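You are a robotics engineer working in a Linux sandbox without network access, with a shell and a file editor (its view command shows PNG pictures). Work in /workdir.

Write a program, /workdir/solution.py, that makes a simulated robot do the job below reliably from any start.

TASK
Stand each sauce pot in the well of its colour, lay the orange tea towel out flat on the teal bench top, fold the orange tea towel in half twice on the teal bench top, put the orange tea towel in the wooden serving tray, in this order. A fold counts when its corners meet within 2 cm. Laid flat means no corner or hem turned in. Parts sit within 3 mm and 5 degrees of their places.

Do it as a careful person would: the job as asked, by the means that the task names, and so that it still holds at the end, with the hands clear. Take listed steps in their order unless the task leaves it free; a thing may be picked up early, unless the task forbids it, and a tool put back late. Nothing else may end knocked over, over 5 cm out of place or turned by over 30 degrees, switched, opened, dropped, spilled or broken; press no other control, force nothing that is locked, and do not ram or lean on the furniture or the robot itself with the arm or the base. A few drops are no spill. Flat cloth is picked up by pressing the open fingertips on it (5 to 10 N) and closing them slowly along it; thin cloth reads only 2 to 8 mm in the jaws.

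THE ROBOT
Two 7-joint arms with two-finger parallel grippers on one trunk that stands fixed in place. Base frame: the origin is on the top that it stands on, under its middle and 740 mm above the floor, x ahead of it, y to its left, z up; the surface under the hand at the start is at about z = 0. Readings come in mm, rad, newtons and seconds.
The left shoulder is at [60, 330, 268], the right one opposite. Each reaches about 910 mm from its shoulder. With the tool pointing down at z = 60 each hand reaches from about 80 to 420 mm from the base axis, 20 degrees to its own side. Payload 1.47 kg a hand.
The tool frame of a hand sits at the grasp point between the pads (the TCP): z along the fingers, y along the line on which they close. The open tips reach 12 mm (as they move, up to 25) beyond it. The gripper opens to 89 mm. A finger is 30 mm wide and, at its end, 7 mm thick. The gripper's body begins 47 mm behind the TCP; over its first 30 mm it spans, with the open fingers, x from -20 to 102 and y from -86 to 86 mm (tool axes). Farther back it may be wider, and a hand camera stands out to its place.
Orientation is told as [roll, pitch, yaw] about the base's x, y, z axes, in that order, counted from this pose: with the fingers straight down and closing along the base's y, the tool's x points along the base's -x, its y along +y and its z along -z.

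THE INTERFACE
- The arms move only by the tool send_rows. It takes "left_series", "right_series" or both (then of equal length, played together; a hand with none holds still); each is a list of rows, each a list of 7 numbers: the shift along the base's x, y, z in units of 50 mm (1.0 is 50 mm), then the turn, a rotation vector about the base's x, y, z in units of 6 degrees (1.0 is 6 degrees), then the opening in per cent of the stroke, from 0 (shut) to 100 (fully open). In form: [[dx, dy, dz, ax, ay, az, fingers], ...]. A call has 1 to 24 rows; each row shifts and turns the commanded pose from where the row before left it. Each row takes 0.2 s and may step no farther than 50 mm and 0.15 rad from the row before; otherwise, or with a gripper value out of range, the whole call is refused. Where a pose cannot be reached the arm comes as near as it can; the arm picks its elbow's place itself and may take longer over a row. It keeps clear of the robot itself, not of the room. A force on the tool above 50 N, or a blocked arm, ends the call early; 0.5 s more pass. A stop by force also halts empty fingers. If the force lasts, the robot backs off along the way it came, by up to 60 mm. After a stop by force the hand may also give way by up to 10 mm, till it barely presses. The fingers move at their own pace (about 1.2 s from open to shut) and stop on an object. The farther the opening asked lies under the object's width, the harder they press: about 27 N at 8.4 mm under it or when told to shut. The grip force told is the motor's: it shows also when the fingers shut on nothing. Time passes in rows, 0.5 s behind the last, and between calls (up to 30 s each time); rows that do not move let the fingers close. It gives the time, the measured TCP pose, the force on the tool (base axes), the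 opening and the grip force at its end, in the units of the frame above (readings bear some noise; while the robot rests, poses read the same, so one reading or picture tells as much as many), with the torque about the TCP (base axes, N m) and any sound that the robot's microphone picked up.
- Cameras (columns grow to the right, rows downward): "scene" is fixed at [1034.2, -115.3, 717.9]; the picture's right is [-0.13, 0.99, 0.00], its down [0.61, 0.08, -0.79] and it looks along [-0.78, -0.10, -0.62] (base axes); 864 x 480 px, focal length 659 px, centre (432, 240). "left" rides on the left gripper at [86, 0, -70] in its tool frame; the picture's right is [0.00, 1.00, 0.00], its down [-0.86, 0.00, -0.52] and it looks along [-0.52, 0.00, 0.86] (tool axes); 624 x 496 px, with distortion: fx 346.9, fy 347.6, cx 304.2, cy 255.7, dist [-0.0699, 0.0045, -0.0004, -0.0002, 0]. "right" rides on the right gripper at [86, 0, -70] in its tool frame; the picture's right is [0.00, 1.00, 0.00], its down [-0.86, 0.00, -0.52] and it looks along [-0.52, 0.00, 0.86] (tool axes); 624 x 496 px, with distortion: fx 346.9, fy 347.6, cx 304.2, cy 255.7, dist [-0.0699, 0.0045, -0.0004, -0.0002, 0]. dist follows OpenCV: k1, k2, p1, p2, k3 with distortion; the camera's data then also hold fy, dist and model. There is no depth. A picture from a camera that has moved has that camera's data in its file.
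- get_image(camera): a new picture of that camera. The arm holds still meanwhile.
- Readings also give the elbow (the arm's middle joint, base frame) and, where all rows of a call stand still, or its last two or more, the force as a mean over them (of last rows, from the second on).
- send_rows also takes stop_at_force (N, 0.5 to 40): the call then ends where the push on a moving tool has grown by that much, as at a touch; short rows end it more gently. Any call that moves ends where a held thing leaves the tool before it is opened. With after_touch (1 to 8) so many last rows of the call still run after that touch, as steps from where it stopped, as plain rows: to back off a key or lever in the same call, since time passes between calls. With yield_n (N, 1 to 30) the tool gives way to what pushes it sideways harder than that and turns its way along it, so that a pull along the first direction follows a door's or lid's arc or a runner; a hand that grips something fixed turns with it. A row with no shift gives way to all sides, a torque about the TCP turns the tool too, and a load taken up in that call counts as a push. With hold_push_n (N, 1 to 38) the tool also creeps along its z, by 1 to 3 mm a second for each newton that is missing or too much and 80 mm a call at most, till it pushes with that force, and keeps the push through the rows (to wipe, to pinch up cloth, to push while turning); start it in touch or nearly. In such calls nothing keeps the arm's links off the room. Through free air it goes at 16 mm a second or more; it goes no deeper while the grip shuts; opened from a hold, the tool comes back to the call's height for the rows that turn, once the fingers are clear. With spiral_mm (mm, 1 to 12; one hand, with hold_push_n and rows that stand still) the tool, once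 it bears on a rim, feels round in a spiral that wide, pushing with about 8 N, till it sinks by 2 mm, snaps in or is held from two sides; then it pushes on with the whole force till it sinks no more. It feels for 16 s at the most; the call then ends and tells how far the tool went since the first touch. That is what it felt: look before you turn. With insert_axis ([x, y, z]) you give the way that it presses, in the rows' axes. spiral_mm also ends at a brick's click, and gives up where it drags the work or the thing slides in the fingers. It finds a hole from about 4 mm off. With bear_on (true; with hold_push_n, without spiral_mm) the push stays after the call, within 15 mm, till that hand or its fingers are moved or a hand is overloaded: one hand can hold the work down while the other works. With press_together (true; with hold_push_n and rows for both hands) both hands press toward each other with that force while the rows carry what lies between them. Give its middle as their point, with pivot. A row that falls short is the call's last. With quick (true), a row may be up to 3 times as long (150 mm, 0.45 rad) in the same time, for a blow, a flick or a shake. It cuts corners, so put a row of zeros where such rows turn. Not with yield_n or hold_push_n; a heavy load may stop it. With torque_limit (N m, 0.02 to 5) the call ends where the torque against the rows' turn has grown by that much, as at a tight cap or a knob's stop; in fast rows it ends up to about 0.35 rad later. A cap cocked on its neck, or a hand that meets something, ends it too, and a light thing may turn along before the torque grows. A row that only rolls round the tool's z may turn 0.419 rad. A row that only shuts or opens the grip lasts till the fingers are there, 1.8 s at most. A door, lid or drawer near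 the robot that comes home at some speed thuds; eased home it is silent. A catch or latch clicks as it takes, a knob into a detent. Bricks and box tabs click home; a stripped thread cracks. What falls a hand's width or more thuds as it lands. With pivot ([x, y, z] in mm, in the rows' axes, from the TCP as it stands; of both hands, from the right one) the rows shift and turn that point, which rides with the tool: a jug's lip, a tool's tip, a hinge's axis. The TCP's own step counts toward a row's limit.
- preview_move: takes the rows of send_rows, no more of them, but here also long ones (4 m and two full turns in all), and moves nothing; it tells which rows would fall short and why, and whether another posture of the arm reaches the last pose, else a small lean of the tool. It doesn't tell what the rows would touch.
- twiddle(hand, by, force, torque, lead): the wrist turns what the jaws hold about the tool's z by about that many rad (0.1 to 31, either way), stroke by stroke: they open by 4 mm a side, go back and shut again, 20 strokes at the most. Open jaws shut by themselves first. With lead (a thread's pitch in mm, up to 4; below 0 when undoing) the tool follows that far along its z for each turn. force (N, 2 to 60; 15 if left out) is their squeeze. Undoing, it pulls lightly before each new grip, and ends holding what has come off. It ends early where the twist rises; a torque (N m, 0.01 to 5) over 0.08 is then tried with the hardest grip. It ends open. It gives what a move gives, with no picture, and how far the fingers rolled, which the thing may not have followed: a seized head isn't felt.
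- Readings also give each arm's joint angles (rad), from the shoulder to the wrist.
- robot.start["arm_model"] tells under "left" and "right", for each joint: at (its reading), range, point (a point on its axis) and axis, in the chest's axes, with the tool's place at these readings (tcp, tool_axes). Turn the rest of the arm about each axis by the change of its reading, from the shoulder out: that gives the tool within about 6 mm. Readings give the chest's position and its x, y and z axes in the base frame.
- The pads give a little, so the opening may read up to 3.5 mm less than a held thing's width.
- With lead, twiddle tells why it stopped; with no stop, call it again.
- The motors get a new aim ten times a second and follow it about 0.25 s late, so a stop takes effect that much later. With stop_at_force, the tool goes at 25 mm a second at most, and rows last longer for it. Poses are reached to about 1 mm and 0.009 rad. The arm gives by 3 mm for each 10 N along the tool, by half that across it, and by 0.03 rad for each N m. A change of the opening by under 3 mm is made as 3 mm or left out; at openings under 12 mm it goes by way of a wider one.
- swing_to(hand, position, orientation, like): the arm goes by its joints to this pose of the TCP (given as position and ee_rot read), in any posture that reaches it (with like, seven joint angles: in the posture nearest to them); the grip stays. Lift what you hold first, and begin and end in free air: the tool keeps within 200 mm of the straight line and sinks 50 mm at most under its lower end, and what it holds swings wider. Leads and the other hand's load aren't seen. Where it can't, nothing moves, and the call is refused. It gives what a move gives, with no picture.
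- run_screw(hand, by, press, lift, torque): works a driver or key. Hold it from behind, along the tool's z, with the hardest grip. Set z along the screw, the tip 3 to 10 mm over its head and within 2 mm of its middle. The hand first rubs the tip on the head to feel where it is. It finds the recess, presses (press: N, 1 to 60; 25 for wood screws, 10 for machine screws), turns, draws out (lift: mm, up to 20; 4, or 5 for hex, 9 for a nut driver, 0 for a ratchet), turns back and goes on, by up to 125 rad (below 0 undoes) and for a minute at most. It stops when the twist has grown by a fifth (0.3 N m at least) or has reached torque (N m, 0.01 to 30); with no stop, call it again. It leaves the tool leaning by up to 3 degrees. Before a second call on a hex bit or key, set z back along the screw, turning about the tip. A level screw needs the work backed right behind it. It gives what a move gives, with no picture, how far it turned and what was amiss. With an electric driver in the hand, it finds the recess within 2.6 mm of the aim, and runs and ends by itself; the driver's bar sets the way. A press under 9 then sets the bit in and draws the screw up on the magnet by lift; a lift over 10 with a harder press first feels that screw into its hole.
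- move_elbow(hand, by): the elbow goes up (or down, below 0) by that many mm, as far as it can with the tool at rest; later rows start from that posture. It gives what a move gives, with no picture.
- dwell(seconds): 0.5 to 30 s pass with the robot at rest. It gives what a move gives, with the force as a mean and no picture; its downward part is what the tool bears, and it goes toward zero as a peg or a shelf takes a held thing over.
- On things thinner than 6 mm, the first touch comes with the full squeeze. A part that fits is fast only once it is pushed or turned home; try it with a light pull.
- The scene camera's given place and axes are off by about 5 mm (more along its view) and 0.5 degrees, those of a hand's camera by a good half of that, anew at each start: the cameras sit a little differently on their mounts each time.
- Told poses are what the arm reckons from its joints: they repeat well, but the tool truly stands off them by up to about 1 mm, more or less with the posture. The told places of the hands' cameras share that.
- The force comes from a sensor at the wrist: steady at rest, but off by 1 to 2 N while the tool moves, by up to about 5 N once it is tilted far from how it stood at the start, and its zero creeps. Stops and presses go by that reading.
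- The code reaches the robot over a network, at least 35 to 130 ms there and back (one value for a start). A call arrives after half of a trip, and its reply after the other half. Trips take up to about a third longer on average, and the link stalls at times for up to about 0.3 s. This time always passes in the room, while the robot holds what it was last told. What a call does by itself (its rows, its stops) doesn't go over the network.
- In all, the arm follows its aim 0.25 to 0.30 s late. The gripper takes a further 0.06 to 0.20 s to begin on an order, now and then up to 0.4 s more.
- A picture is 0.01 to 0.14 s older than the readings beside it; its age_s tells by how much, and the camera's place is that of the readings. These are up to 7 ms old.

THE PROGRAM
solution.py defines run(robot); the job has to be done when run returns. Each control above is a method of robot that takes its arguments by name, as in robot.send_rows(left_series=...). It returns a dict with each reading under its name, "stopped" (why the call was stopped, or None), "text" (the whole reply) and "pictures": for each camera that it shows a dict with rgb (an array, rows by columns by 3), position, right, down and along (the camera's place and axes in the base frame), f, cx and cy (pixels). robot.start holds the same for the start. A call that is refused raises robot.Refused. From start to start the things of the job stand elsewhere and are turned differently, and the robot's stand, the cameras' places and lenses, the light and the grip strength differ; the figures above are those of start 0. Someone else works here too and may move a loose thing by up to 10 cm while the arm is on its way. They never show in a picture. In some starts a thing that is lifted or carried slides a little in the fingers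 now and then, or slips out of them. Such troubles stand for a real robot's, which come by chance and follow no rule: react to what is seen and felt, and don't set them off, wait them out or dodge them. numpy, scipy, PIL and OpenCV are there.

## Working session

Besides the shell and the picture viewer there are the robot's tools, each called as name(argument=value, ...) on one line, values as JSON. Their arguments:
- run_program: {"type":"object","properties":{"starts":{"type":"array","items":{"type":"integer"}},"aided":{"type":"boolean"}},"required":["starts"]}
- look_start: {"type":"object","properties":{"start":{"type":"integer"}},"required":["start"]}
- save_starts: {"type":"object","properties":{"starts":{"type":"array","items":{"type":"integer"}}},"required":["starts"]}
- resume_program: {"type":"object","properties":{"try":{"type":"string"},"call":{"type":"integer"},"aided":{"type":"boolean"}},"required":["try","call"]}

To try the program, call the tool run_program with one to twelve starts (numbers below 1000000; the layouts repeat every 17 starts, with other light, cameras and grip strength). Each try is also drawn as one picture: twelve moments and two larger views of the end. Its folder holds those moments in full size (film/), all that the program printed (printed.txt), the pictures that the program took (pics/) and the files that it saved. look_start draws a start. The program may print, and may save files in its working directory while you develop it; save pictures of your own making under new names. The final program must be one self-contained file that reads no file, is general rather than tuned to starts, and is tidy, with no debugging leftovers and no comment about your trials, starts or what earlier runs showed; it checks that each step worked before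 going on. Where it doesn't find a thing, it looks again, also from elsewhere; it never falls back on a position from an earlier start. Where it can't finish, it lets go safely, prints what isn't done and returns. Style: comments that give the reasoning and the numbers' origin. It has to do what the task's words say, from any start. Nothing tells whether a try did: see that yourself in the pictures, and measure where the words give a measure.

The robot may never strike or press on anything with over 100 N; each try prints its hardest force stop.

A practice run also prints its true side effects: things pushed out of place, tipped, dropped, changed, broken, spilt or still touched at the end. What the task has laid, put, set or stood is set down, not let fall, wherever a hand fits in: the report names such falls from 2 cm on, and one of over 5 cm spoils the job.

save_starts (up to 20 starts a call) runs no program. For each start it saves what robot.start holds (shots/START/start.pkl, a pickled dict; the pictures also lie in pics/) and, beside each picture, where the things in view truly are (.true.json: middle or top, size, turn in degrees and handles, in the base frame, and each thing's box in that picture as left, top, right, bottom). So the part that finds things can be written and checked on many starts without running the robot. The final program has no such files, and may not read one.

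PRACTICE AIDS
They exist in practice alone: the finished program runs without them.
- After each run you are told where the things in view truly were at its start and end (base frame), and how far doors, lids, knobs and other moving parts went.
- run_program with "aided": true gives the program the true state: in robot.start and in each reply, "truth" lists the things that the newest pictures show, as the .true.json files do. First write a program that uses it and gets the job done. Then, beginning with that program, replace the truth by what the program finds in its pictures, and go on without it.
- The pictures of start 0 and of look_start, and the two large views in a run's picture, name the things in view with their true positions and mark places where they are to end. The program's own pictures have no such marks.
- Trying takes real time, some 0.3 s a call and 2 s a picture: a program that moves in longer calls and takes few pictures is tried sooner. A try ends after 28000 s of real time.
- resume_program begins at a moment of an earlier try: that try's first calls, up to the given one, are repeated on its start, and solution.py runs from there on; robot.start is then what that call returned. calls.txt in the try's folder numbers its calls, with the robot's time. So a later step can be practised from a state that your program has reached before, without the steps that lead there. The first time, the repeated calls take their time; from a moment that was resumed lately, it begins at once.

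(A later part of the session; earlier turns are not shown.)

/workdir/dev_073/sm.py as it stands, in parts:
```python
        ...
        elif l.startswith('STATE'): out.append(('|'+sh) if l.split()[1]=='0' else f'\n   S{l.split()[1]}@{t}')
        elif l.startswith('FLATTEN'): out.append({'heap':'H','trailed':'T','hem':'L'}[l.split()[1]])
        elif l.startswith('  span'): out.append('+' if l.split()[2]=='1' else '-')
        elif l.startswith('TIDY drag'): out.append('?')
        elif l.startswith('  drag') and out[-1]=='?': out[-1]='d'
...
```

```bash
cd /workdir; cut -c1-230 runs/074_start69/log.txt | tail -42; echo; cut -c1-250 runs/074_start70/log.txt | grep -v "^lowered\|^rim\|^mount" | tail -50
```

```text
rim green [1.22,0.38] 0.0989 [0.0,0.0,1.0,0.0] drop 2.5 [300,179,118] {[300,179,118] 0}
lowered [0.71,0.04,0.7] [-0.1,0.2,0.5] True
plan white left [56.0,96.8,56.0] 209 0 [357,239,62] 163 108
   swivel left 2.5 1.06 0.338
take white left 1 [48.6,97.6] [56.0,96.8] {[49.0,97.0,30.0] 0}
rim white [2.06,0.94] 0.0998 [0.0,1.0,0.0,0.0] drop 1 [316,216,118] {[316,217,118] 0}
lowered [0.12,-0.41,-0.1] [-1.6,-0.4,3.1] False
relay red right [149,-189,56] 238 15 [183,-126,56] 239 130
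   swivel right 2.05 1.15 0.304
take red right 1 [142,-190] [148,-191] {[142,-191,30] 0}
   swivel right 1.57 0.91 0.379
lowered [-0.14,-0.02,0.14] [-1.0,0.1,4.5] False
plan red left [182,-128,56] 105 0 [405,253,62] 167 151
take red left 1 [182,-128] [182,-128] {[181,-128,30] 0}
rim red [0.75,0.28] 0.0997 [1.0,0.0,0.0,0.0] drop -2.5 [359,264,118] {[360,267,99] 10}
   OFF 131 left [409,251,95] [405,254,84] 167 [0.0,0.0]
lowered [3.0,-0.1,16.1] [0.0,0.1,-0.6] True
   STOP 135 stopped in row 4 (left hand): it sank and bears again, or is held from two sides; the commanded pose is now th
spiral -0.8 time: 179.5
left_position: [407.3, 251.7, 61.2]
left_ee_rot: [0.012, -0.002, 2.93]
left_contact_force: [-0.2, 0.0, 0.8]
left_mean force: [-1.27, -0.76, 3.86]
left_torque: [0.02, 0.03, 0.0]
left_openin
check ((1 [-1.12,-0.96]) (0.807 [4.0,16.9]) (0.963 [-1.58,-0.29]) (0.963 [-3.88,-0.42]))
survey 199 [[-120,748],[-136,732],[-144,488],[-148,108],[-140,-536],[-128,-548],[536,-544],[548,-532],[552,-504],[556,736],[544,748]] ([287,385] 287) ((402 -232 94.9 0 40) (402 -232 52.7 0 90)) ((yellow ([267,213] 6)) (green ([313
check ((0.981 [-1.46,-0.87]) (0.797 [3.5,18.5]) (0.998 [-2.42,-0.33]) (0.963 [-4.5,-0.33]))
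survey 226 [[-120,748],[-136,732],[-144,488],[-148,108],[-140,-536],[-128,-548],[536,-544],[548,-532],[552,-504],[556,736],[544,748]] ([287,385] 287) ((402 -234 96.4 0 40) (402 -234 53.5 0 90)) ((yellow ([267,213] 6)) (green ([313
plan white left [356,255,62] 176 0 [359,240,62] 163 226
take white left 0.815 [364,263] [356,255] {[355,252,37] 57}
   OFF 185 left [362,268,131] [365,263,144] 175 [-0.0,1.32]
   swivel left 1.6 0.016 0.653
survey 265 [[-120,748],[-136,732],[-144,488],[-148,108],[-140,-536],[-128,-548],[536,-544],[548,-532],[552,-504],[556,736],[544,748]] ([287,385] 287) ((402 -234 96.4 0 40) (402 -234 53.5 0 90)) ((yellow ([267,213] 6)) (green ([313
shape white 0.418 0.19 [345,269,29] 0.241 0.185
inspect white left [356,257] ([345,269] 29.2) {[356,253,38] 50} 276
   swivel left 1.71 0.00693 1.46
shape white 0.417 0.164 [346,268,20] 0.275 0.12
inspect white left [345,269] ([346,268] 19.6) {[356,253,38] 50} 279
GIVEUP no way was found to stand the white pot up
   swivel left 2.66 0.66 0.589
done 285 28.3

inspect red right [9,-233] ([9,-233] None) {[10,-235,30] 0} 268
plan red right [14,-229,53] 398 -42 [474,138,59] 239 268
take red right 1 [9,-233] [9,-233] {[10,-235,30] 0}
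   short 185 ((right [14,-229,53] 398 [-42.0,0.0])) right hand would fall short: row 2 (row 2: the arm would meet the robot's body; short by 30.0 mm and 0.0 rad; no clear posture reaches the last pose from here)
shape red 0.0401 0.266 [7,-235,36] 0.132 0.0107
inspect red right [9,-233] ([9,-233] None) {[10,-235,30] 0} 275
plan red left [4,-232,55] -15.2 30 [481,147,61] 216 275
   short 192 ((left [-32,-222,120] -15.2 [30.0,0.0])) left hand would fall short: row 7 (row 7: the arm would meet the other arm; short by 206.0 mm and 0.855 rad; another posture of the arm reaches the last pose)
   no travel 192 left [328,627,380] [-32,-222,120] -15.2 [30.0,0.0]
shape red 0.0359 0.262 [6,-235,35] 0.134 0.00966
inspect red right [9,-233] ([9,-233] None) {[10,-235,30] 0} 296
plan red left [4,-229,53] -35.2 42 [483,147,59] 206 296
   short 200 ((left [-37,-200,109] -35.2 [42.0,0.0])) left hand would fall short: row 5, 6, 7 (row 5: the arm would meet the other arm; short by 29.0 mm and 0.105 rad; another posture of the arm reaches the last pose)
   no travel 200 left [328,627,380] [-37,-200,109] -35.2 [42.0,0.0]
shape red 0.0366 0.268 [7,-235,35] 0.125 0.0114
inspect red right [9,-233] ([9,-233] None) {[10,-235,30] 0} 318
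plan red left [13,-228,53] 54.9 -42 [474,138,59] 236 318
take red left 1 [11,-233] [9,-233] {[10,-235,30] 0}
   short 212 ((left [15,-228,53] 54.9 [-42.0,0.0])) left hand would fall short: row 2 (row 2: the arm would meet the robot's body; short by 14.0 mm and 0.0 rad; no clear posture reaches the last pose from here)
   short 213 ((left [328,627,380] 228 [0.0,0.0])) left hand would fall short: row 1, 2 (row 1: the arm would meet the other arm; short by 169.0 mm and 0.419 rad; another posture of the arm reaches the last pose)
   no travel 213 left [42,-187,109] [328,627,380] 228 [0.0,0.0]
Traceback (most recent call last):
  File "solution.py", line 2823, in main
    for s in steps: s(j)
                    ~^^^
  File "solution.py", line 1655, in stand_pots
    self.move_pot(min(todo, key=lambda c: (c not in self.doubted, min(dist(self.wells[c], s[:2]) for s in self.shoulder.values()))))
    ~~~~~~~~~~~~~^^^^^^^^^^^^^^^^^^^^^^^^^^^^^^^^^^^^^^^^^^^^^^^^^^^^^^^^^^^^^^^^^^^^^^^^^^^^^^^^^^^^^^^^^^^^^^^^^^^^^^^^^^^^^^^^^^^
  File "solution.py", line 1606, in move_pot
    lid = self.inspect(colour) if colour in self.doubted else None
          ~~~~~~~~~~~~^^^^^^^^
  File "solution.py", line 1248, in inspect
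    shape = self.shape_in(self.look_at(hand, at(old, POT_RADIUS), 220, leans=(-18, 0, -40, 20)), colour)
                          ~~~~~~~~~~~~^^^^^^^^^^^^^^^^^^^^^^^^^^^^^^^^^^^^^^^^^^^^^^^^^^^^^^^^^
  File "solution.py", line 1116, in look_at
    self.park(other(hand))
    ~~~~~~~~~^^^^^^^^^^^^^
  File "solution.py", line 1104, in park
    or self.pose(hand).p[2] > 220 and self.swing(hand, goal) or not self.rise(hand)):
                                                                    ~~~~~~~~~^^^^^^
  File "solution.py", line 1094, in rise
    and self.stretch(hand, pose) < 640 and self.reaches({hand: pose}) and not self.move({hand: pose})):
                                           ~~~~~~~~~~~~^^^^^^^^^^^^^^
  File "solution.py", line 2804, in reaches
    if not r: LOG('   short', self.calls, [(h, p[-1].p, p[-1].yaw, p[-1].lean) for h, p in paths.items()], text[:260].replace('\n', ' '))
                                               ~^^^^
TypeError: 'Pose' object is not subscriptable

   short 215 ((left [328,627,380] 228 [0.0,0.0])) left hand would fall short: row 1, 2 (row 1: the arm would meet the other arm; short by 169.0 mm and 0.419 rad; another posture of the arm reaches the last pose)
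   no travel 215 left [42,-187,109] [328,627,380] 228 [0.0,0.0]
```

```bash
cd /workdir; python3 - <<'EOF'
s=open('dev/sm.py').read()
s=s.replace("'hem':'L'}","'hem':'L','next':'K'}")
s=s.replace("        elif l.startswith('TIDY drag')","""        elif l.startswith('KEEP'): out.append('(%s%s)'%(sh,'v' if l.split()[2]=='True' else ''))
        elif l.startswith('  tilt'): out.append(('' if 'right' in l else '<')+l.split()[2]+(',' if 'left' in l else '/'+l.split()[3]+'>'))
        elif l.startswith('  turnover'): out.append('o')
        elif l.startswith('  lifted'): out.append(' lift'+l.split()[1])
        elif l.startswith('TIDY drag')""")
open('dev/sm.py','w').write(s)
EOF
python3 dev/sm.py 074; cut -c1-250 runs/074_start70/log.txt | grep -v "^lowered\|^rim\|^mount" | head -42
```

```text
68 (0) area[384,-399]|.18H|.23T-|.76L+<35,35/12>|.64L-<15,35/0>|.93d|.98L+<35,35/0>|.84d|.86d
   S1@579
   S2@620 (2 10) F lift12.2
   S2@664 F lift3.6|.25H|.19T-(.24)|.25H-(.54)K+<35,35/12>|.68L-<15,35/0>|.87d|.94?d|.96c|.97c|.97d|.97Lo-|.85d|.85d|.85L+<35,35/0> GIVEUP time 1198
69 (1) ~ GIVEUP no way was found to stand the whi 285
70 (2)  Traceback (most recent call last):
72 (4) area[373,-384]|.16H|.30T|.29T|.25T|.33T|.39L+<35,35/12>|.36H-(.47)K+<35,35/0>|.31H|.34L+<35,35/0>|.78d|.80?d|.81L-<25,35/0>|.84d|.86d|.90d|.93d|.93?d|.93d|.95c|.96Lo-|.85d|.85d|.85L+<35,35/12>|.81d|.93d|.94d|.97c|.98Lo+ GIVEUP time 1176
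73 (5) ~area[328,-234]|.27H-(.56)K+<35,15/12>|.81d|.88????c|.88?L-<35,35/12>|.80?d|.88???d|.90d|.91c|.91?L+<35,15/12>Z|.81d|.85????L-<35,35/0>|.89?????d|.91d|.91c|.91c|.93??L+<35,25/0>|.78?????L-<35,35/0>|.85?????d|.90d|.90c|.91?H|.28T-(.57)|.58H-(.55v)+(.50)K-<35,35/0>|.86?????d|.94d|.95L+<35,25/0>|.93?????d|.94L-<35,35/0>|.85?????d|.93d GIVEUP time 1160
74 (6) !~~~area[358,-348]|.23H|.31T-(.51)|.53L+<35,35/12>|.67L|.69L+<35,35/12>|.72d|.88L|.82L+<35,35/0>
   S1@995
   S2@1046 (10 6) F lift4.4|.26H-(.53) GIVEUP time 1205
77 (9) area[358,-256]|.23H|.31T-(.61)|.62H|.31T|.32T-(.48)|.50L+<35,35/0>|.57H|.41T~-(.58v)+(.51)K-<35,35/0>|.91d|.93d|.95??d|.96d|.98c
   S1@811
   S2@849 (4 5) F lift4
   S3@908 (21) C~ C C h4 land (18) END 1013 {27 [[290,519,17],[296,511,7],[ 1016
78 (10) area[358,-370]|.26H|.35T|.39T|.39T|.32T|.36T|.33T|.41T|.48T-(.48)K+<35,35/0>|.74d|.78L|.76H-(.52)K+<35,35/0>|.81d|.83d|.87d|.88d|.88L-<35,35/0>|.85d|.85d|.86L+<35,35/0>|.77d|.83d|.84d|.84L+<35,35/12> GIVEUP time 1203
79 (11) area[369,25]|.20H|.32T-(.55v)+(.50)K-<35,35/12>|.90d|.95d|.97L+|.33H-(.57)|.58L+|.35H|.37T|.36T-(.52)|.54L+|.24H|.44T-(.53)|.54H-(.54)K+|.29H-(.54)K+<35,35/12>|.42L+ GIVEUP time 1174
80 (12) area[317,-260]|.25H|.28T-(.49)|.52H-(.53)K+<35,25/12>|.70L-<35,35/0>|.93?d|.94????L+<35,25/12>|.72d|.72L-<35,35/12>|.72?d|.72L+<35,25/12>|.71L-<35,35/0>|.94?c|.94d|.94H-(.54)K+<35,25/0>|.80d|.85d|.87d|.89L-<35,35/12>|.72?d|.71L+<35,25/12>|.72L-<35,35/12>|.72?d|.72L+<35,25/0> GIVEUP time 1171
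81 (13) area[313,-319]|.25H|.37T|.41T-(.53)K+<35,35/0>|.69H|.31H-(.48)K+<35,35/12>|.37H-(.51v)+(.50)K-<35,35/0>|.96d|.99c|.99c
   S1@819
   S2@860 (2 8) F lift4.4|.25H~|.26H-(.53)K+<35,35/0>|.79d|.81d|.84d|.88?d|.88d|.87L-<35,35/0> GIVEUP time 1189
83 (15) ~area[362,-352]|.20H~|.30H-(.48)K+<35,35/0>|.45H|.28T|.31T|.24L+<35,35/12>|.29H-(.53)K+<35,35/0>|.91d|.93d|.93d|.93d|.93d|.93d|.94c|.95L-<35,35/0>|.94d
   S1@822
   S2@865 (3 11) F lift3.7
   S3@923 (6) C C C h6.1 land (11) END 1021 {29 [[324,414,23],[325,414,16], 1025
survey 17.6 [[-136,-652],[536,-652],[548,-640],[552,220],[548,636],[536,648],[-128,656],[-152,632],[-152,-632]] ([310,188] 320) ((452 -360 94.7 0 40) (452 -360 52.6 0 90)) ((red ([15,-239] 0)) (white ([179,-251] 0)) (green ([41.9,-86.7] 0)) (yellow (
plan yellow left [278,-94,56] 117 0 [383,33,62] 137 58
take yellow left 1 [275,-89] [278,-94] {[275,-89,30] 0}
relay green right [41.9,-86.7,56.0] 124 0 [178,-52,56] 247 87.9
   swivel right 133 15.9 0.71
   swivel right 14.4 2.55 0.436
   swivel right 2.63 0.445 0.712
   swivel right 10 0.208 0.593
   swivel right 2.32 0.138 0.806
take green right 1 [37.2,-80.6] [41.9,-86.7] {[38.0,-81.0,30.0] 0}
plan green right [178,-52,56] 247 0 [414,70,62] 228 129
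take green right 1 [178,-51] [178,-52] {[177,-52,30] 0}
relay white right [183,-248,55] 214 30 [211,-168,55] 227 146
take white right 0.576 [197,-235] [179,-251] {[175,-246,30] 0}
take white right 0.355 [176,-245] [179,-251] {[175,-246,30] 0}
plan white left [208,-172,56] 106 0 [447,106,62] 200 163
   swivel right 1.94 0.222 1.2
take white left 1 [208,-172] [208,-172] {[208,-172,30] 0}
relay red right [11,-236,55] 326 30 [181,-168,55] 233 195
   swivel right 26.1 1.62 0.573
take red right 0.824 [5,-232] [15,-239] {[10,-235,30] 0}
   swivel right 2.06 0.0928 0.426
   short 151 ((right [0,-229,55] 326 [30.0,0.0])) right hand would fall short: row 2 (row 2: the arm would meet the robot's body; short by 7.0 mm and 0.0 rad; no clear posture reaches the last pose from here; it does with the tool turned by [-0.192, 
plan red right [6,-227,55] 439 -30 [475,139,61] 239 214
   swivel right 5.04 1.32 0.412
take red right 1 [8,-234] [5,-232] {[10,-235,30] 0}
   short 156 ((right [9,-229,55] 439 [-30.0,0.0])) right hand would fall short: row 2 (row 2: the arm would meet the robot's body; short by 10.0 mm and 0.0 rad; no clear posture reaches the last pose from here; it does with the tool turned by [-0.035
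plan red right [13,-230,53] 399 -42 [474,138,59] 239 221
take red right 1 [9,-233] [8,-234] {[10,-235,30] 0}
   short 160 ((right [15,-229,53] 399 [-42.0,0.0])) right hand would fall short: row 2 (row 2: the arm would meet the robot's body; short by 30.0 mm and 0.0 rad; no clear posture reaches the last pose from here)
plan red right [15,-229,53] 398 -42 [474,138,59] 239 224
take red right 1 [9,-233] [9,-233] {[10,-235,30] 0}
   short 164 ((right [14,-229,53] 398 [-42.0,0.0])) right hand would fall short: row 2 (row 2: the arm would meet the robot's body; short by 31.0 mm and 0.0 rad; no clear posture reaches the last pose from here)
plan red left [4,-232,55] -15.2 30 [481,147,61] 216 226
   short 168 ((left [-32,-222,120] -15.2 [30.0,0.0])) left hand would fall short: row 7 (row 7: the arm would meet the other arm; short by 208.0 mm and 0.855 rad; another posture of the arm reaches the last pose)
   no travel 168 left [328,627,380] [-32,-222,120] -15.2 [30.0,0.0]
   swivel right 2.22 0.126 0.881
shape red 0.0369 0.264 [7,-235,37] 0.124 0.0101
inspect red right [9,-233] ([9,-233] None) {[10,-235,30] 0} 248
plan red left [4,-229,53] -35.2 42 [483,147,59] 206 248
   short 177 ((left [-37,-200,109] -35.2 [42.0,0.0])) left hand would fall short: row 5, 6, 7 (row 5: the arm would meet the other arm; short by 30.0 mm and 0.105 rad; another posture of the arm reaches the last pose)
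   no travel 177 left [328,627,380] [-37,-200,109] -35.2 [42.0,0.0]
```

```bash
cd /workdir; for s in 68 74 81 77 83; do echo "== $s"; sed -n '/^STATE 1/,/^FLATTEN\|^CARRY/p' runs/074_start$s/log.txt | grep -v "swivel\|close 2" | cut -c1-260; done
```

```text
== 68
STATE 1 579 0.916
  strip [384,-419] 5.22 579
  pinch ((left [373,-221,2] 89.4 2.9) (right [368,-584,2] 89.2 2.5)) 599
  comb ([593,-601,185] [593,-601,85] [483,-601,70] [317,-601,7])
  pic #66 right t 620 (0.488 ([355,-423] 83.5 [401,146]) [395,131] [400,140] [3.0,3.9,1.6,15.8] 1) {21 [[442,-235,3],[393,-626,4],[400,-633,1],[442,-236,1]] 0.51}
STATE 2 620 0.816
SPREAD 2 (2 10) [[442,-235,3],[393,-626,4],[400,-633,1],[442,-236,1]]
FOLD (2.29 right) [333,-622] [378,-227] 631
  balance 55/1.50:-0.21(17) 51/1.57:-0.13(20) 46/1.62:0.16(19) 40/1.57:0.20(17) 35/1.50:-0.12(18) 30/1.54:0.04(18) 25/1.53:-0.08(19) 19/1.55:-0.21(19) 15/1.63:-0.62(18)
  pinch ((right [342,-579,1] 173 13)) 654
   OFF 462 right [338,-574,30] [342,-581,40] 173 [-0.52,-4.41]
  lifted 12.2
  pic #70 right t 664 (0.485 ([353,-442] 83.7 [399,143]) [392,124] [399,141] [2.5,5.4,2.1,19.0] 1) {24 [[441,-255,3],[393,-647,3],[393,-648,1],[441,-256,1]] 0.5}
STATE 2 664 0.852
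FOLD (2.3 right) [331,-637] [375,-245] 664
  balance 55/1.50:-0.30(16) 50/1.61:-0.11(20) 45/1.64:-0.02(19) 40/1.65:-0.08(16) 35/1.68:0.05(18) 30/1.66:0.04(16) 25/1.65:0.16(17) 19/1.59:0.27(18) 14/1.50:-0.14(18)
  pinch ((right [340,-594,1] 174 6.1)) 688
   OFF 486 right [337,-590,32] [340,-596,40] 174 [-0.29,-3.9]
  lifted 3.6
  scene #72 489 {42 [[441,-257,3],[425,-322,24],[429,-309,31],[441,-258,1]] 0.24} (39.6 3.6)
  scene #73 494 {40 [[453,-208,3],[454,-186,10],[444,-203,11],[453,-209,1]] 0.26} (39.6 43.6)
  pat right 0 0
  scene #74 501 {24 [[454,-208,3],[455,-186,3],[449,-204,6],[454,-209,1]] 0.27} (39.6 88.9)
  pic #75 right t 712 (0.253 ([372,-274] 79.6 [208,143]) [204,137] [208,141] [1.8,8.0,4.7,2.5] 0.97) {24 [[454,-208,3],[455,-186,3],[449,-204,6],[454,-209,1]] 0.27}
  packet [-4.37,2.74] [-9.1,5.3] 7.95 0.727
STATE 0 712 
FLATTEN heap 712
== 74
STATE 1 995 0.909
  strip [358,-368] 5.35 995
  pinch ((left [362,-171,2] 94.3 2.9) (right [391,-532,2] 94.3 2.9)) 1022
  comb ([593,-550,185] [593,-550,85] [483,-550,70] [291,-550,7])
  pic #129 right t 1046 (0.49 ([336,-366] 94.5 [400,147]) [390,131] [399,144] [4.7,3.5,15.7,5.1] 0.947) {20 [[383,-163,1],[413,-557,1],[416,-562,2],[383,-168,10]] 0.51}
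STATE 2 1046 0.854
SPREAD 2 (10 6) [[383,-163,1],[413,-557,1],[416,-562,2],[383,-168,10]]
FOLD (2.37 right) [351,-564] [320,-172] 1058
  balance 56/1.50:-0.31(18) 50/1.61:-0.30(17) 44/1.71:-0.45(17) 40/1.87:-0.27(17) 34/1.96:-0.26(17) 29/2.05:-0.01(18) 24/2.06:-0.25(18) 19/2.14:0.44(15) 14/1.99:-0.56(17)
  pinch ((right [353,-520,1] 184 6.8)) 1079
   OFF 682 right [348,-518,32] [353,-522,40] 184 [-0.7,-5.6]
  lifted 4.4
  scene #133 685 {34 [[383,-168,1],[386,-222,13],[385,-224,14],[383,-174,12]] 0.26} (40.5 4.4)
  scene #134 690 {32 [[384,-167,1],[385,-182,17],[376,-163,13],[387,-171,6]] 0.27} (40.5 43.5)
  pat right 0 0
  scene #135 697 {25 [[391,-154,1],[390,-166,16],[385,-149,9],[394,-159,5]] 0.27} (40.5 88.7)
  pic #136 right t 1103 (0.256 ([315,-245] 87.3 [203,154]) [198,141] [201,150] [9.3,10.1,0.5,5.2] 1) {25 [[391,-154,1],[390,-166,16],[385,-149,9],[394,-159,5]] 0.27}
  packet [1.65,-1.3] [5.5,3.6] 10.1 0.739
STATE 0 1103 
FLATTEN heap 1103
== 81
STATE 1 819 0.894
  strip [353,-339] 6.27 819
  pinch ((left [343,-167,1] 86.4 2.3) (right [318,-535,2] 86.2 2.3)) 837
  comb ([545,-523,185] [545,-523,85] [435,-523,70] [286,-523,7])
  pic #78 right t 860 (0.503 ([337,-341] 90.2 [401,149]) [396,141] [398,146] [0.2,3.2,4.6,5.8] 1) {9 [[405,-147,2],[406,-542,3],[399,-545,1],[404,-145,1]] 0.52}
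STATE 2 860 0.915
SPREAD 2 (2 8) [[405,-147,2],[406,-542,3],[399,-545,1],[404,-145,1]]
FOLD (2.39 right) [337,-540] [336,-143] 875
  balance 56/1.50:0.08(17) 52/1.47:0.08(18) 47/1.44:0.14(21) 40/1.39:-0.04(16) 35/1.41:0.41(18) 30/1.27:0.01(18) 26/1.26:0.03(17) 19/1.25:-0.35(17) 15/1.37:-0.47(19)
  pinch ((right [342,-496,1] 180 6.8)) 896
   OFF 611 right [337,-493,32] [342,-498,40] 180 [-0.29,-3.5]
  lifted 4.4
  scene #82 614 {40 [[405,-150,3],[399,-224,28],[371,-222,28],[404,-148,1]] 0.24} (39.5 4.4)
  scene #83 619 {25 [[411,-144,3],[408,-125,4],[406,-146,14],[410,-142,1]] 0.26} (39.5 43.7)
  pat right 0 0
  scene #84 626 {20 [[411,-144,3],[408,-125,4],[407,-145,12],[410,-142,1]] 0.26} (39.5 88.9)
  pic #85 right t 921 (0.252 ([335,-220] 85.6 [206,146]) [200,139] [203,144] [3.2,8.4,0.8,1.5] 1) {20 [[411,-144,3],[408,-125,4],[407,-145,12],[410,-142,1]] 0.26}
  packet [-0.16,1.33] [7.3,-2.8] 8.41 0.738
STATE 0 921 
  hem [400,-316] 3 0.866 None 1 None
FLATTEN heap 921
== 77
STATE 1 811 0.837
  strip [358,-276] 5.66 811
  pinch ((left [397,-112,2] 87.3 2.8) (right [380,-481,2] 87.5 2.8)) 826
  comb ([597,-462,185] [597,-462,85] [487,-462,70] [291,-462,7])
  pic #71 right t 849 (0.511 ([345,-275] 90.4 [404,149]) [399,139] [404,145] [1.6,1.9,5.7,1.7] 1) {11 [[407,-477,1],[410,-78,1],[412,-82,2],[410,-477,4]] 0.52}
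STATE 2 849 0.846
SPREAD 2 (4 5) [[407,-477,1],[410,-78,1],[412,-82,2],[410,-477,4]]
FOLD (2.5 right) [346,-476] [343,-74] 860
  balance 56/1.50:-0.17(19) 51/1.56:-0.05(20) 46/1.58:-0.12(18) 40/1.62:-0.10(18) 34/1.65:0.19(17) 30/1.58:-0.12(18) 24/1.63:-0.09(18) 20/1.66:0.16(18) 14/1.60:-1.05(20)
  pinch ((right [352,-431,2] 180 8.4)) 882
   OFF 559 right [347,-428,32] [352,-433,41] 180 [-0.17,-4.41]
  lifted 4
  scene #75 562 {37 [[400,-149,14],[402,-87,1],[404,-91,2],[402,-149,23]] 0.25} (39.6 4.4)
  scene #76 567 {23 [[406,-88,13],[405,-87,1],[407,-91,2],[402,-72,3]] 0.26} (39.6 44.4)
  pat right 0 0
  scene #77 574 {20 [[398,-76,13],[406,-87,1],[408,-91,2],[403,-71,2]] 0.26} (39.6 88.8)
  pic #78 right t 908 (0.261 ([341,-173] 90.5 [208,149]) [203,141] [207,146] [4.7,3.6,6.2,1.0] 1) {20 [[398,-76,13],[406,-87,1],[408,-91,2],[403,-71,2]] 0.26}
  packet [-2.6,-1.03] [6.9,10.1] 6.18 0.809
STATE 3 908 0.809
SPREAD 3 (21) [[398,-76,13],[406,-87,1],[408,-91,2],[403,-71,2]]
  close 3 #79 right {20 [[398,-76,13],[406,-87,1],[408,-91,2],[403,-71,2]] 0.26}
check ((0.973 [0.23,0.49]) (0.955 [0.04,0.92]) (0.999 [-0.08,0.5]) (0.995 [-0.04,-0.04]))
CARRY [341,-173,90] 19.1 left [547,67] 90 (34 34 42 42 42) 32 919
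== 83
STATE 1 822 0.931
  strip [362,-372] 5.33 822
  pinch ((left [349,-174,2] 88.2 2.4) (right [339,-533,1] 88.3 2.4)) 839
  comb ([593,-552,185] [593,-552,85] [483,-552,70] [295,-552,7])
  pic #75 right t 865 (0.478 ([349,-372] 90.1 [393,145]) [389,137] [393,140] [4.0,3.54,1.08,3.31] 1) {15 [[415,-568,7],[414,-184,3],[413,-173,1],[413,-570,7]] 0.5}
STATE 2 865 0.9
SPREAD 2 (3 11) [[415,-568,7],[414,-184,3],[413,-173,1],[413,-570,7]]
FOLD (2.32 right) [350,-569] [349,-177] 876
  balance 56/1.50:-0.29(19) 51/1.60:-0.13(20) 46/1.65:-0.15(18) 40/1.70:-0.20(16) 35/1.77:0.02(18) 30/1.76:0.11(19) 25/1.72:0.02(18) 20/1.72:-0.09(18) 15/1.75:-0.23(18)
  pinch ((right [354,-527,1] 180 6.1)) 898
   OFF 576 right [349,-522,30] [354,-529,40] 180 [-0.8,-4.93]
  lifted 3.7
  scene #79 579 {38 [[399,-266,31],[412,-189,3],[411,-179,1],[380,-266,37]] 0.25} (39.4 3.7)
  scene #80 584 {22 [[411,-178,6],[415,-182,2],[414,-177,1],[413,-179,7]] 0.26} (39.4 43.5)
  pat right 0 0
  scene #81 591 {22 [[412,-178,5],[416,-181,2],[414,-177,1],[415,-180,5]] 0.26} (39.4 88.7)
  pic #82 right t 923 (0.235 ([348,-275] 90.1 [196,142]) [194,133] [195,141] [3.41,3.95,1.43,3.53] 1) {22 [[412,-178,5],[416,-181,2],[414,-177,1],[415,-180,5]] 0.26}
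  packet [6.5,6.7] [5.0,-6.0] 3.95 0.878
STATE 3 923 0.878
SPREAD 3 (6) [[412,-178,5],[416,-181,2],[414,-177,1],[415,-180,5]]
  close 3 #83 right {22 [[412,-178,5],[416,-181,2],[414,-177,1],[415,-180,5]] 0.26}
check ((1 [-1.32,0.44]) (1 [-1.29,-0.92]) (0.958 [0.54,0.17]) (0.926 [1.5,1.04]))
CARRY [348,-275,90] 10.7 right [543,-275] 90 (44 44 48 48 48) 30 932
```

```bash
cd /workdir; cat > dev/f2.py <<'EOF'
import sys,glob,re,json,numpy as np
for d in sorted(sum((glob.glob('/workdir/runs/%s_*/log.txt'%r) for r in sys.argv[1:]),[])):
    L=open(d).read().split('\n')
    for i,l in enumerate(L):
        if not l.startswith('FOLD') or l.startswith('FOLD ()'): continue
        v=[np.array(json.loads(x),float) for x in re.findall(r'(\[[^\[\]]*\])',l)][-2:]
        way=(v[1]-v[0])/np.linalg.norm(v[1]-v[0]); out=[]; op=''
        for m in L[i+1:i+16]:
            if m.startswith(('STATE','FOLD')): break
            if m.startswith('  pinch'): op=m.split()[-2]
            if m.startswith('  scene'):
                t=re.search(r'(\[\[.*?\]\])',m)
                if not t: continue
                C=np.array(json.loads(t.group(1)),float)
                if not out: k=(C[:,:2]@way).argsort()[::-1]; far=k[:2] if abs(k[0]-k[1])!=2 else k[:2]; held=k[2:]; held=np.sort(held); op+=' '+m.split()[-1]
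                s=(C[:,:2]-v[1])@way
                out.append('far %3.0f %3.0f held %4.0f/%-2.0f %4.0f/%-2.0f'%(s[far[0]],s[far[1]],s[held[0]]-s[far].mean(),C[held[0],2],s[held[1]]-s[far].mean(),C[held[1],2]))
        if out: print(d[14:25],'%-12s'%op.replace(')',''),' | '.join(out))
EOF
python3 dev/f2.py 06[0-9] 07[0-9]; ls runs/074_start81/pics | sed -n '80,92p'; cat dev/rp.py
```

```text
060_start35 9.2 4.3      far  -8 -14 held  -46/14  -42/17 | far  -6 -12 held   22/12   30/1  | far -149 -146 held   42/41   26/17 | far -424 -420 held   40/35   24/11
070_start35 7.6 4.3      far -12 -21 held  -92/9   -96/11 | far -11 -17 held  -11/12   15/3  | far -10 -16 held   -2/11   14/3 
073_start56 3.7 3.7      far  -5 -12 held  -78/14  -79/33 | far  47  40 held  -77/7   -73/16 | far  48  40 held  -65/8   -52/21
073_start56 12.9 12.6    far  -8 -12 held  -33/33 -169/5  | far  -6  -9 held   14/8  -132/6  | far  -6  -9 held   14/8  -132/6 
073_start58 9.9 3.9      far  -4  -7 held  -67/27  -75/28 | far  -4  -7 held  -13/9     7/7  | far  -3  -7 held    1/8     6/6 
073_start60 9.2 4.3      far   2 -51 held  -61/19  -67/5  | far  24 -28 held   42/1    46/8  | far  24 -28 held   42/1    46/8 
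073_start64 11.7 10.9    far  -3 -25 held  -71/11  -33/52 | far  -1 -20 held   -2/30    5/24 | far  17  -2 held    2/29    8/21
073_start65 10.5 5.1     far  -8  -9 held  -72/16  -70/21 | far  -6  -8 held    2/8     2/6  | far  -6  -8 held    3/7     2/6 
073_start67 9.9 4.5      far -13 -15 held  -68/15  -75/13 | far -11 -10 held   -9/9     9/7  | far -11 -10 held   -9/8     9/7 
074_start68 6.1 3.6      far  -5  -6 held  -66/24  -53/31 | far  45  44 held   22/10    4/11 | far  46  45 held   22/3     4/6 
074_start74 6.8 4.4      far  -1  -7 held  -51/13  -53/14 | far  -0  -4 held  -13/17    7/13 | far  12   7 held   -9/16    8/9 
074_start77 8.4 4.4      far -13 -17 held  -60/14  -60/23 | far -13 -17 held    1/13   17/3  | far -13 -17 held   13/13   18/2 
074_start81 6.8 4.4      far  -5  -7 held  -75/28  -73/28 | far   1  -1 held   18/4    -3/14 | far   1  -1 held   18/4    -2/12
074_start83 6.1 3.7      far  -2 -12 held  -82/31  -82/37 | far  -0  -5 held    2/6     1/7  | far  -0  -4 held    1/5    -1/5 
217_right.png
230_left.json
230_left.png
239_right.json
239_right.png
242_right.json
242_right.png
245_right.json
245_right.png
261_left.json
261_left.png
270_right.json
270_right.png
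import sys,glob; sys.path.insert(0,'/workdir/dev')
from o1 import *
F=sorted(glob.glob('/workdir/runs/%s/pics/*.png'%sys.argv[1]),key=lambda f:int(f.split('/')[-1].split('_')[0]))
F=[f for f in F if "/000_" not in f][int(__import__("os").environ.get("S",0)):]
I=[int(a) for a in sys.argv[4:]] or range(1,len(F)+1)
ims=[]
for i in I:
    im=cv2.resize(cv2.imread(F[i-1]),None,fx=float(sys.argv[3]),fy=float(sys.argv[3]),interpolation=cv2.INTER_AREA); cv2.putText(im,'#%d'%i,(4,14),0,.5,(0,255,255),1); ims.append(im)
mont('/workdir/v/a.png',ims,int(sys.argv[2]))
```

```bash
cd /workdir; python3 dev/rp.py 074_start81 4 0.75 82 83 84 85; cp v/a.png v/a1.png; python3 dev/rp.py 074_start74 4 0.75 133 134 135 136; cp v/a.png v/a2.png; python3 dev/rp.py 074_start68 4 0.75 72 73 74 75;  python3 -c "
import cv2,numpy as np
cv2.imwrite('v/a.png',np.vstack([cv2.imread(f) for f in ('v/a1.png','v/a2.png','v/a.png')]))"
```

```text
(no output)
```

View /workdir/v/a.png

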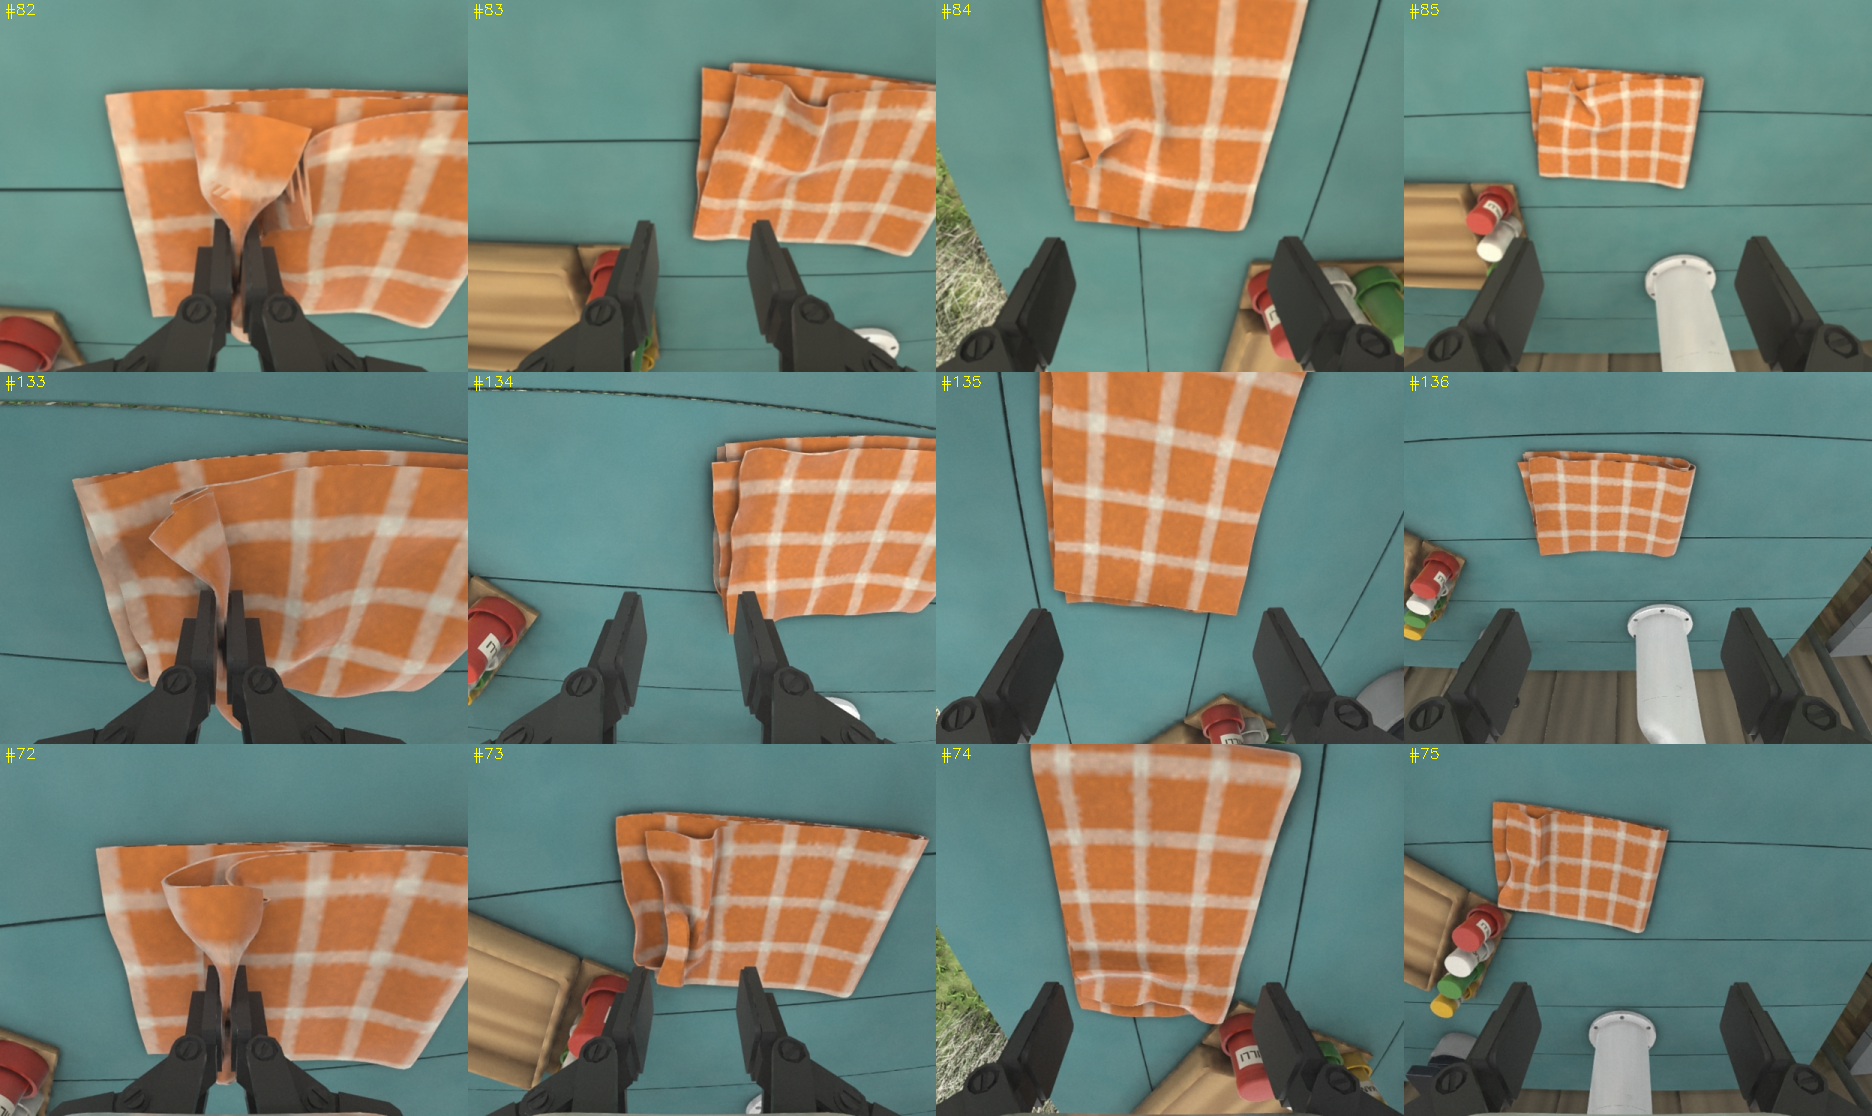

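```bash
cd /workdir; cat dev/pt.py; grep -n -A6 "tilt left" runs/074_start80/log.txt | grep -v "STATE\|hem \|TIDY\|FLATTEN" | cut -c1-250 | head -70
```

```text
"""pt.py out cols scale run:time ...: raw pictures logged at these times"""
import sys,glob,re; sys.path.insert(0,'/workdir/dev')
from o1 import *
ims=[]
for a in sys.argv[4:]:
    run,t=a.split(':'); L=open(f'/workdir/runs/{run}/log.txt').read().split('\n')
    F=sorted((f for f in glob.glob(f'/workdir/runs/{run}/pics/*.png') if '/000_' not in f),key=lambda f:int(f.split('/')[-1].split('_')[0]))
    l=min((l for l in L if l.startswith('  pic ')),key=lambda l:abs(float(l.split()[4])-float(t)))
    f=F[int(re.search(r'#(\d+)',l).group(1))-1]; v=View(load(f)); s=float(sys.argv[3])
    im=cv2.resize(cv2.imread(f),None,fx=s,fy=s,interpolation=cv2.INTER_AREA)
    m=re.search(r'(\[\[.*?\]\])',l)
    for p in json.loads(m.group(1)) if m else []: cv2.circle(im,tuple((v.project(np.array(p,float))*s).astype(int).tolist()),4,(0,0,255),1)
    cv2.putText(im,a,(2,12),0,.45,(255,255,255),1); ims.append(im[:int(330*s)])
mont(sys.argv[1],ims,int(sys.argv[2]))
91:  tilt left 35 12
92-  tilt right 25 12
93-  scene #41 299 {29 [[393,-102,23],[423,-443,28],[233,-505,9],[215,-119,1]] 0.7} (2.4 2.4)
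94-  drag 65
95-  pic #42 right t 472 (0.698 ([366,-295] 85.8 [391,241]) [347,188] [387,235] [55.9,3.7,3.2,0.3] 1) {22 [[444,-110,20],[481,-428,4],[234,-485,4],[278,-93,1]] 0.74}
--
103:  tilt left 35 0
104-  tilt right 35 0
105-  scene #44 325 {30 [[503,-52,0],[502,-439,4],[273,-446,5],[269,-61,1]] 0.83} (2.4 2.8)
106-  drag 40
107-  pic #45 right t 517 (0.934 ([358,-247] 90.2 [395,283]) [385,266] [389,280] [0.5,3.1,5.1,2.4] 0.924) {11 [[492,-51,1],[494,-438,4],[220,-445,11],[218,-55,1]] 0.99}
--
125:  tilt left 35 12
126-  tilt right 25 12
127-  scene #49 362 {27 [[421,-55,1],[422,-448,1],[221,-451,12],[216,-63,1]] 0.74} (2.4 2.4)
128-  drag 65
129-  pic #50 right t 579 (0.722 ([392,-251] 90 [397,214]) [387,201] [394,214] [13.1,13.7,4.6,0.3] 0.685) {21 [[498,-55,1],[503,-444,1],[290,-448,12],[295,-55,1]] 0.75}
130-  pic #51 right t 580 (0.72 ([392,-252] 90 [397,214]) [388,201] [395,212] [15.2,13.6,6.1,0.3] 0.737) {21 [[498,-55,1],[503,-444,1],[290,-448,12],[295,-55,1]] 0.75}
--
144:  tilt left 35 12
145-  tilt right 35 12
146-  scene #55 404 {29 [[493,-51,1],[497,-445,2],[288,-414,10],[281,-60,1]] 0.77} (2.4 2.4)
147-  drag 50
148-  pic #56 right t 644 (0.723 ([324,-248] 90 [400,218]) [387,204] [397,215] [3.06,4.67,3.27,1.67] 1) {22 [[427,-48,1],[434,-443,2],[223,-427,22],[224,-53,4]] 0.76}
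--
162:  tilt left 35 12
163-  tilt right 25 12
164-  scene #60 443 {26 [[421,-54,1],[424,-446,1],[218,-444,14],[212,-59,1]] 0.76} (2.4 2.4)
165-  drag 70
166-  pic #61 right t 709 (0.717 ([395,-249] 90 [400,208]) [387,206] [395,208] [11.7,12.8,3.7,2.0] 0.672) {21 [[503,-55,-1],[507,-443,1],[295,-444,13],[297,-53,1]] 0.75}
167-  pic #62 right t 710 (0.713 ([397,-249] 89.5 [400,209]) [387,204] [396,207] [13.2,15.2,3.6,1.2] 0.676) {21 [[503,-55,-1],[507,-443,1],[295,-444,13],[297,-53,1]] 0.75}
--
175:  tilt left 35 0
176-  tilt right 35 0
177-  scene #64 472 {26 [[501,-53,1],[505,-445,2],[274,-445,9],[271,-57,1]] 0.85} (2.4 2.4)
178-  drag 35
179-   swivel right 1.68 0.0303 0.538
180-  pic #65 right t 751 (0.946 ([361,-248] 90.3 [393,278]) [386,270] [392,278] [5.2,12.0,6.8,3.1] 0.705) {12 [[499,-52,1],[503,-446,2],[227,-443,12],[225,-55,1]] 1}
181-  pic #66 right t 753 (0.945 ([361,-248] 90 [394,277]) [386,270] [392,276] [5.3,12.3,7.1,2.5] 0.706) {12 [[499,-52,1],[503,-446,2],[227,-443,12],[225,-55,1]] 1}
--
211:  tilt left 35 0
212-  tilt right 25 0
213-  scene #76 565 {25 [[386,-92,10],[433,-460,3],[226,-483,13],[234,-90,1]] 0.72} (2.4 2.4)
214-  drag 55
215-   swivel right 2.33 0.0102 0.51
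216-  pic #77 right t 901 (0.797 ([343,-279] 93 [389,253]) [373,229] [388,251] [23.6,8.4,8.0,0.7] 1) {25 [[426,-88,4],[478,-456,1],[231,-479,12],[232,-87,1]] 0.84}
--
238:  tilt left 35 12
239-  tilt right 35 12
240-  scene #85 632 {23 [[496,-53,1],[494,-448,1],[283,-448,6],[287,-56,1]] 0.77} (2.4 2.4)
241-  drag 50
242-  pic #86 right t 1003 (0.721 ([329,-253] 87.7 [398,216]) [387,204] [395,211] [2.0,3.7,7.6,2.9] 1) {20 [[439,-56,1],[428,-451,1],[223,-444,20],[233,-56,2]] 0.76}
--
257:  tilt left 35 12
258-  tilt right 25 12
259-  scene #90 671 {25 [[418,-56,1],[422,-450,1],[225,-449,15],[216,-64,1]] 0.73} (2.4 2.4)
260-  drag 65
261-  pic #91 right t 1062 (0.721 ([391,-248] 89 [404,215]) [389,201] [400,215] [6.7,12.1,6.8,1.1] 0.8) {37 [[503,-59,2],[496,-447,2],[284,-444,12],[293,-53,1]] 0.76}
262-  pic #92 right t 1064 (0.719 ([395,-247] 88.5 [402,219]) [389,201] [396,216] [8.7,12.5,7.3,0.3] 0.842) {37 [[503,-59,2],[496,-447,2],[284,-444,12],[293,-53,1]] 0.76}
--
270:  tilt left 35 12
271-  tilt right 35 12
272-  scene #94 700 {28 [[496,-51,1],[498,-448,1],[285,-447,7],[285,-58,1]] 0.76} (2.4 2.4)
273-  drag 50
274-  pic #95 right t 1111 (0.724 ([328,-249] 90 [396,217]) [386,206] [393,212] [3.6,2.8,5.7,2.0] 1) {17 [[429,-48,1],[435,-445,1],[226,-444,17],[223,-56,3]] 0.75}
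--
289:  tilt left 35 0
290-  tilt right 25 0
291-  scene #99 739 {25 [[430,-55,1],[438,-446,1],[227,-448,11],[231,-55,1]] 0.75} (2.1 2.1)
292-  drag 55
```

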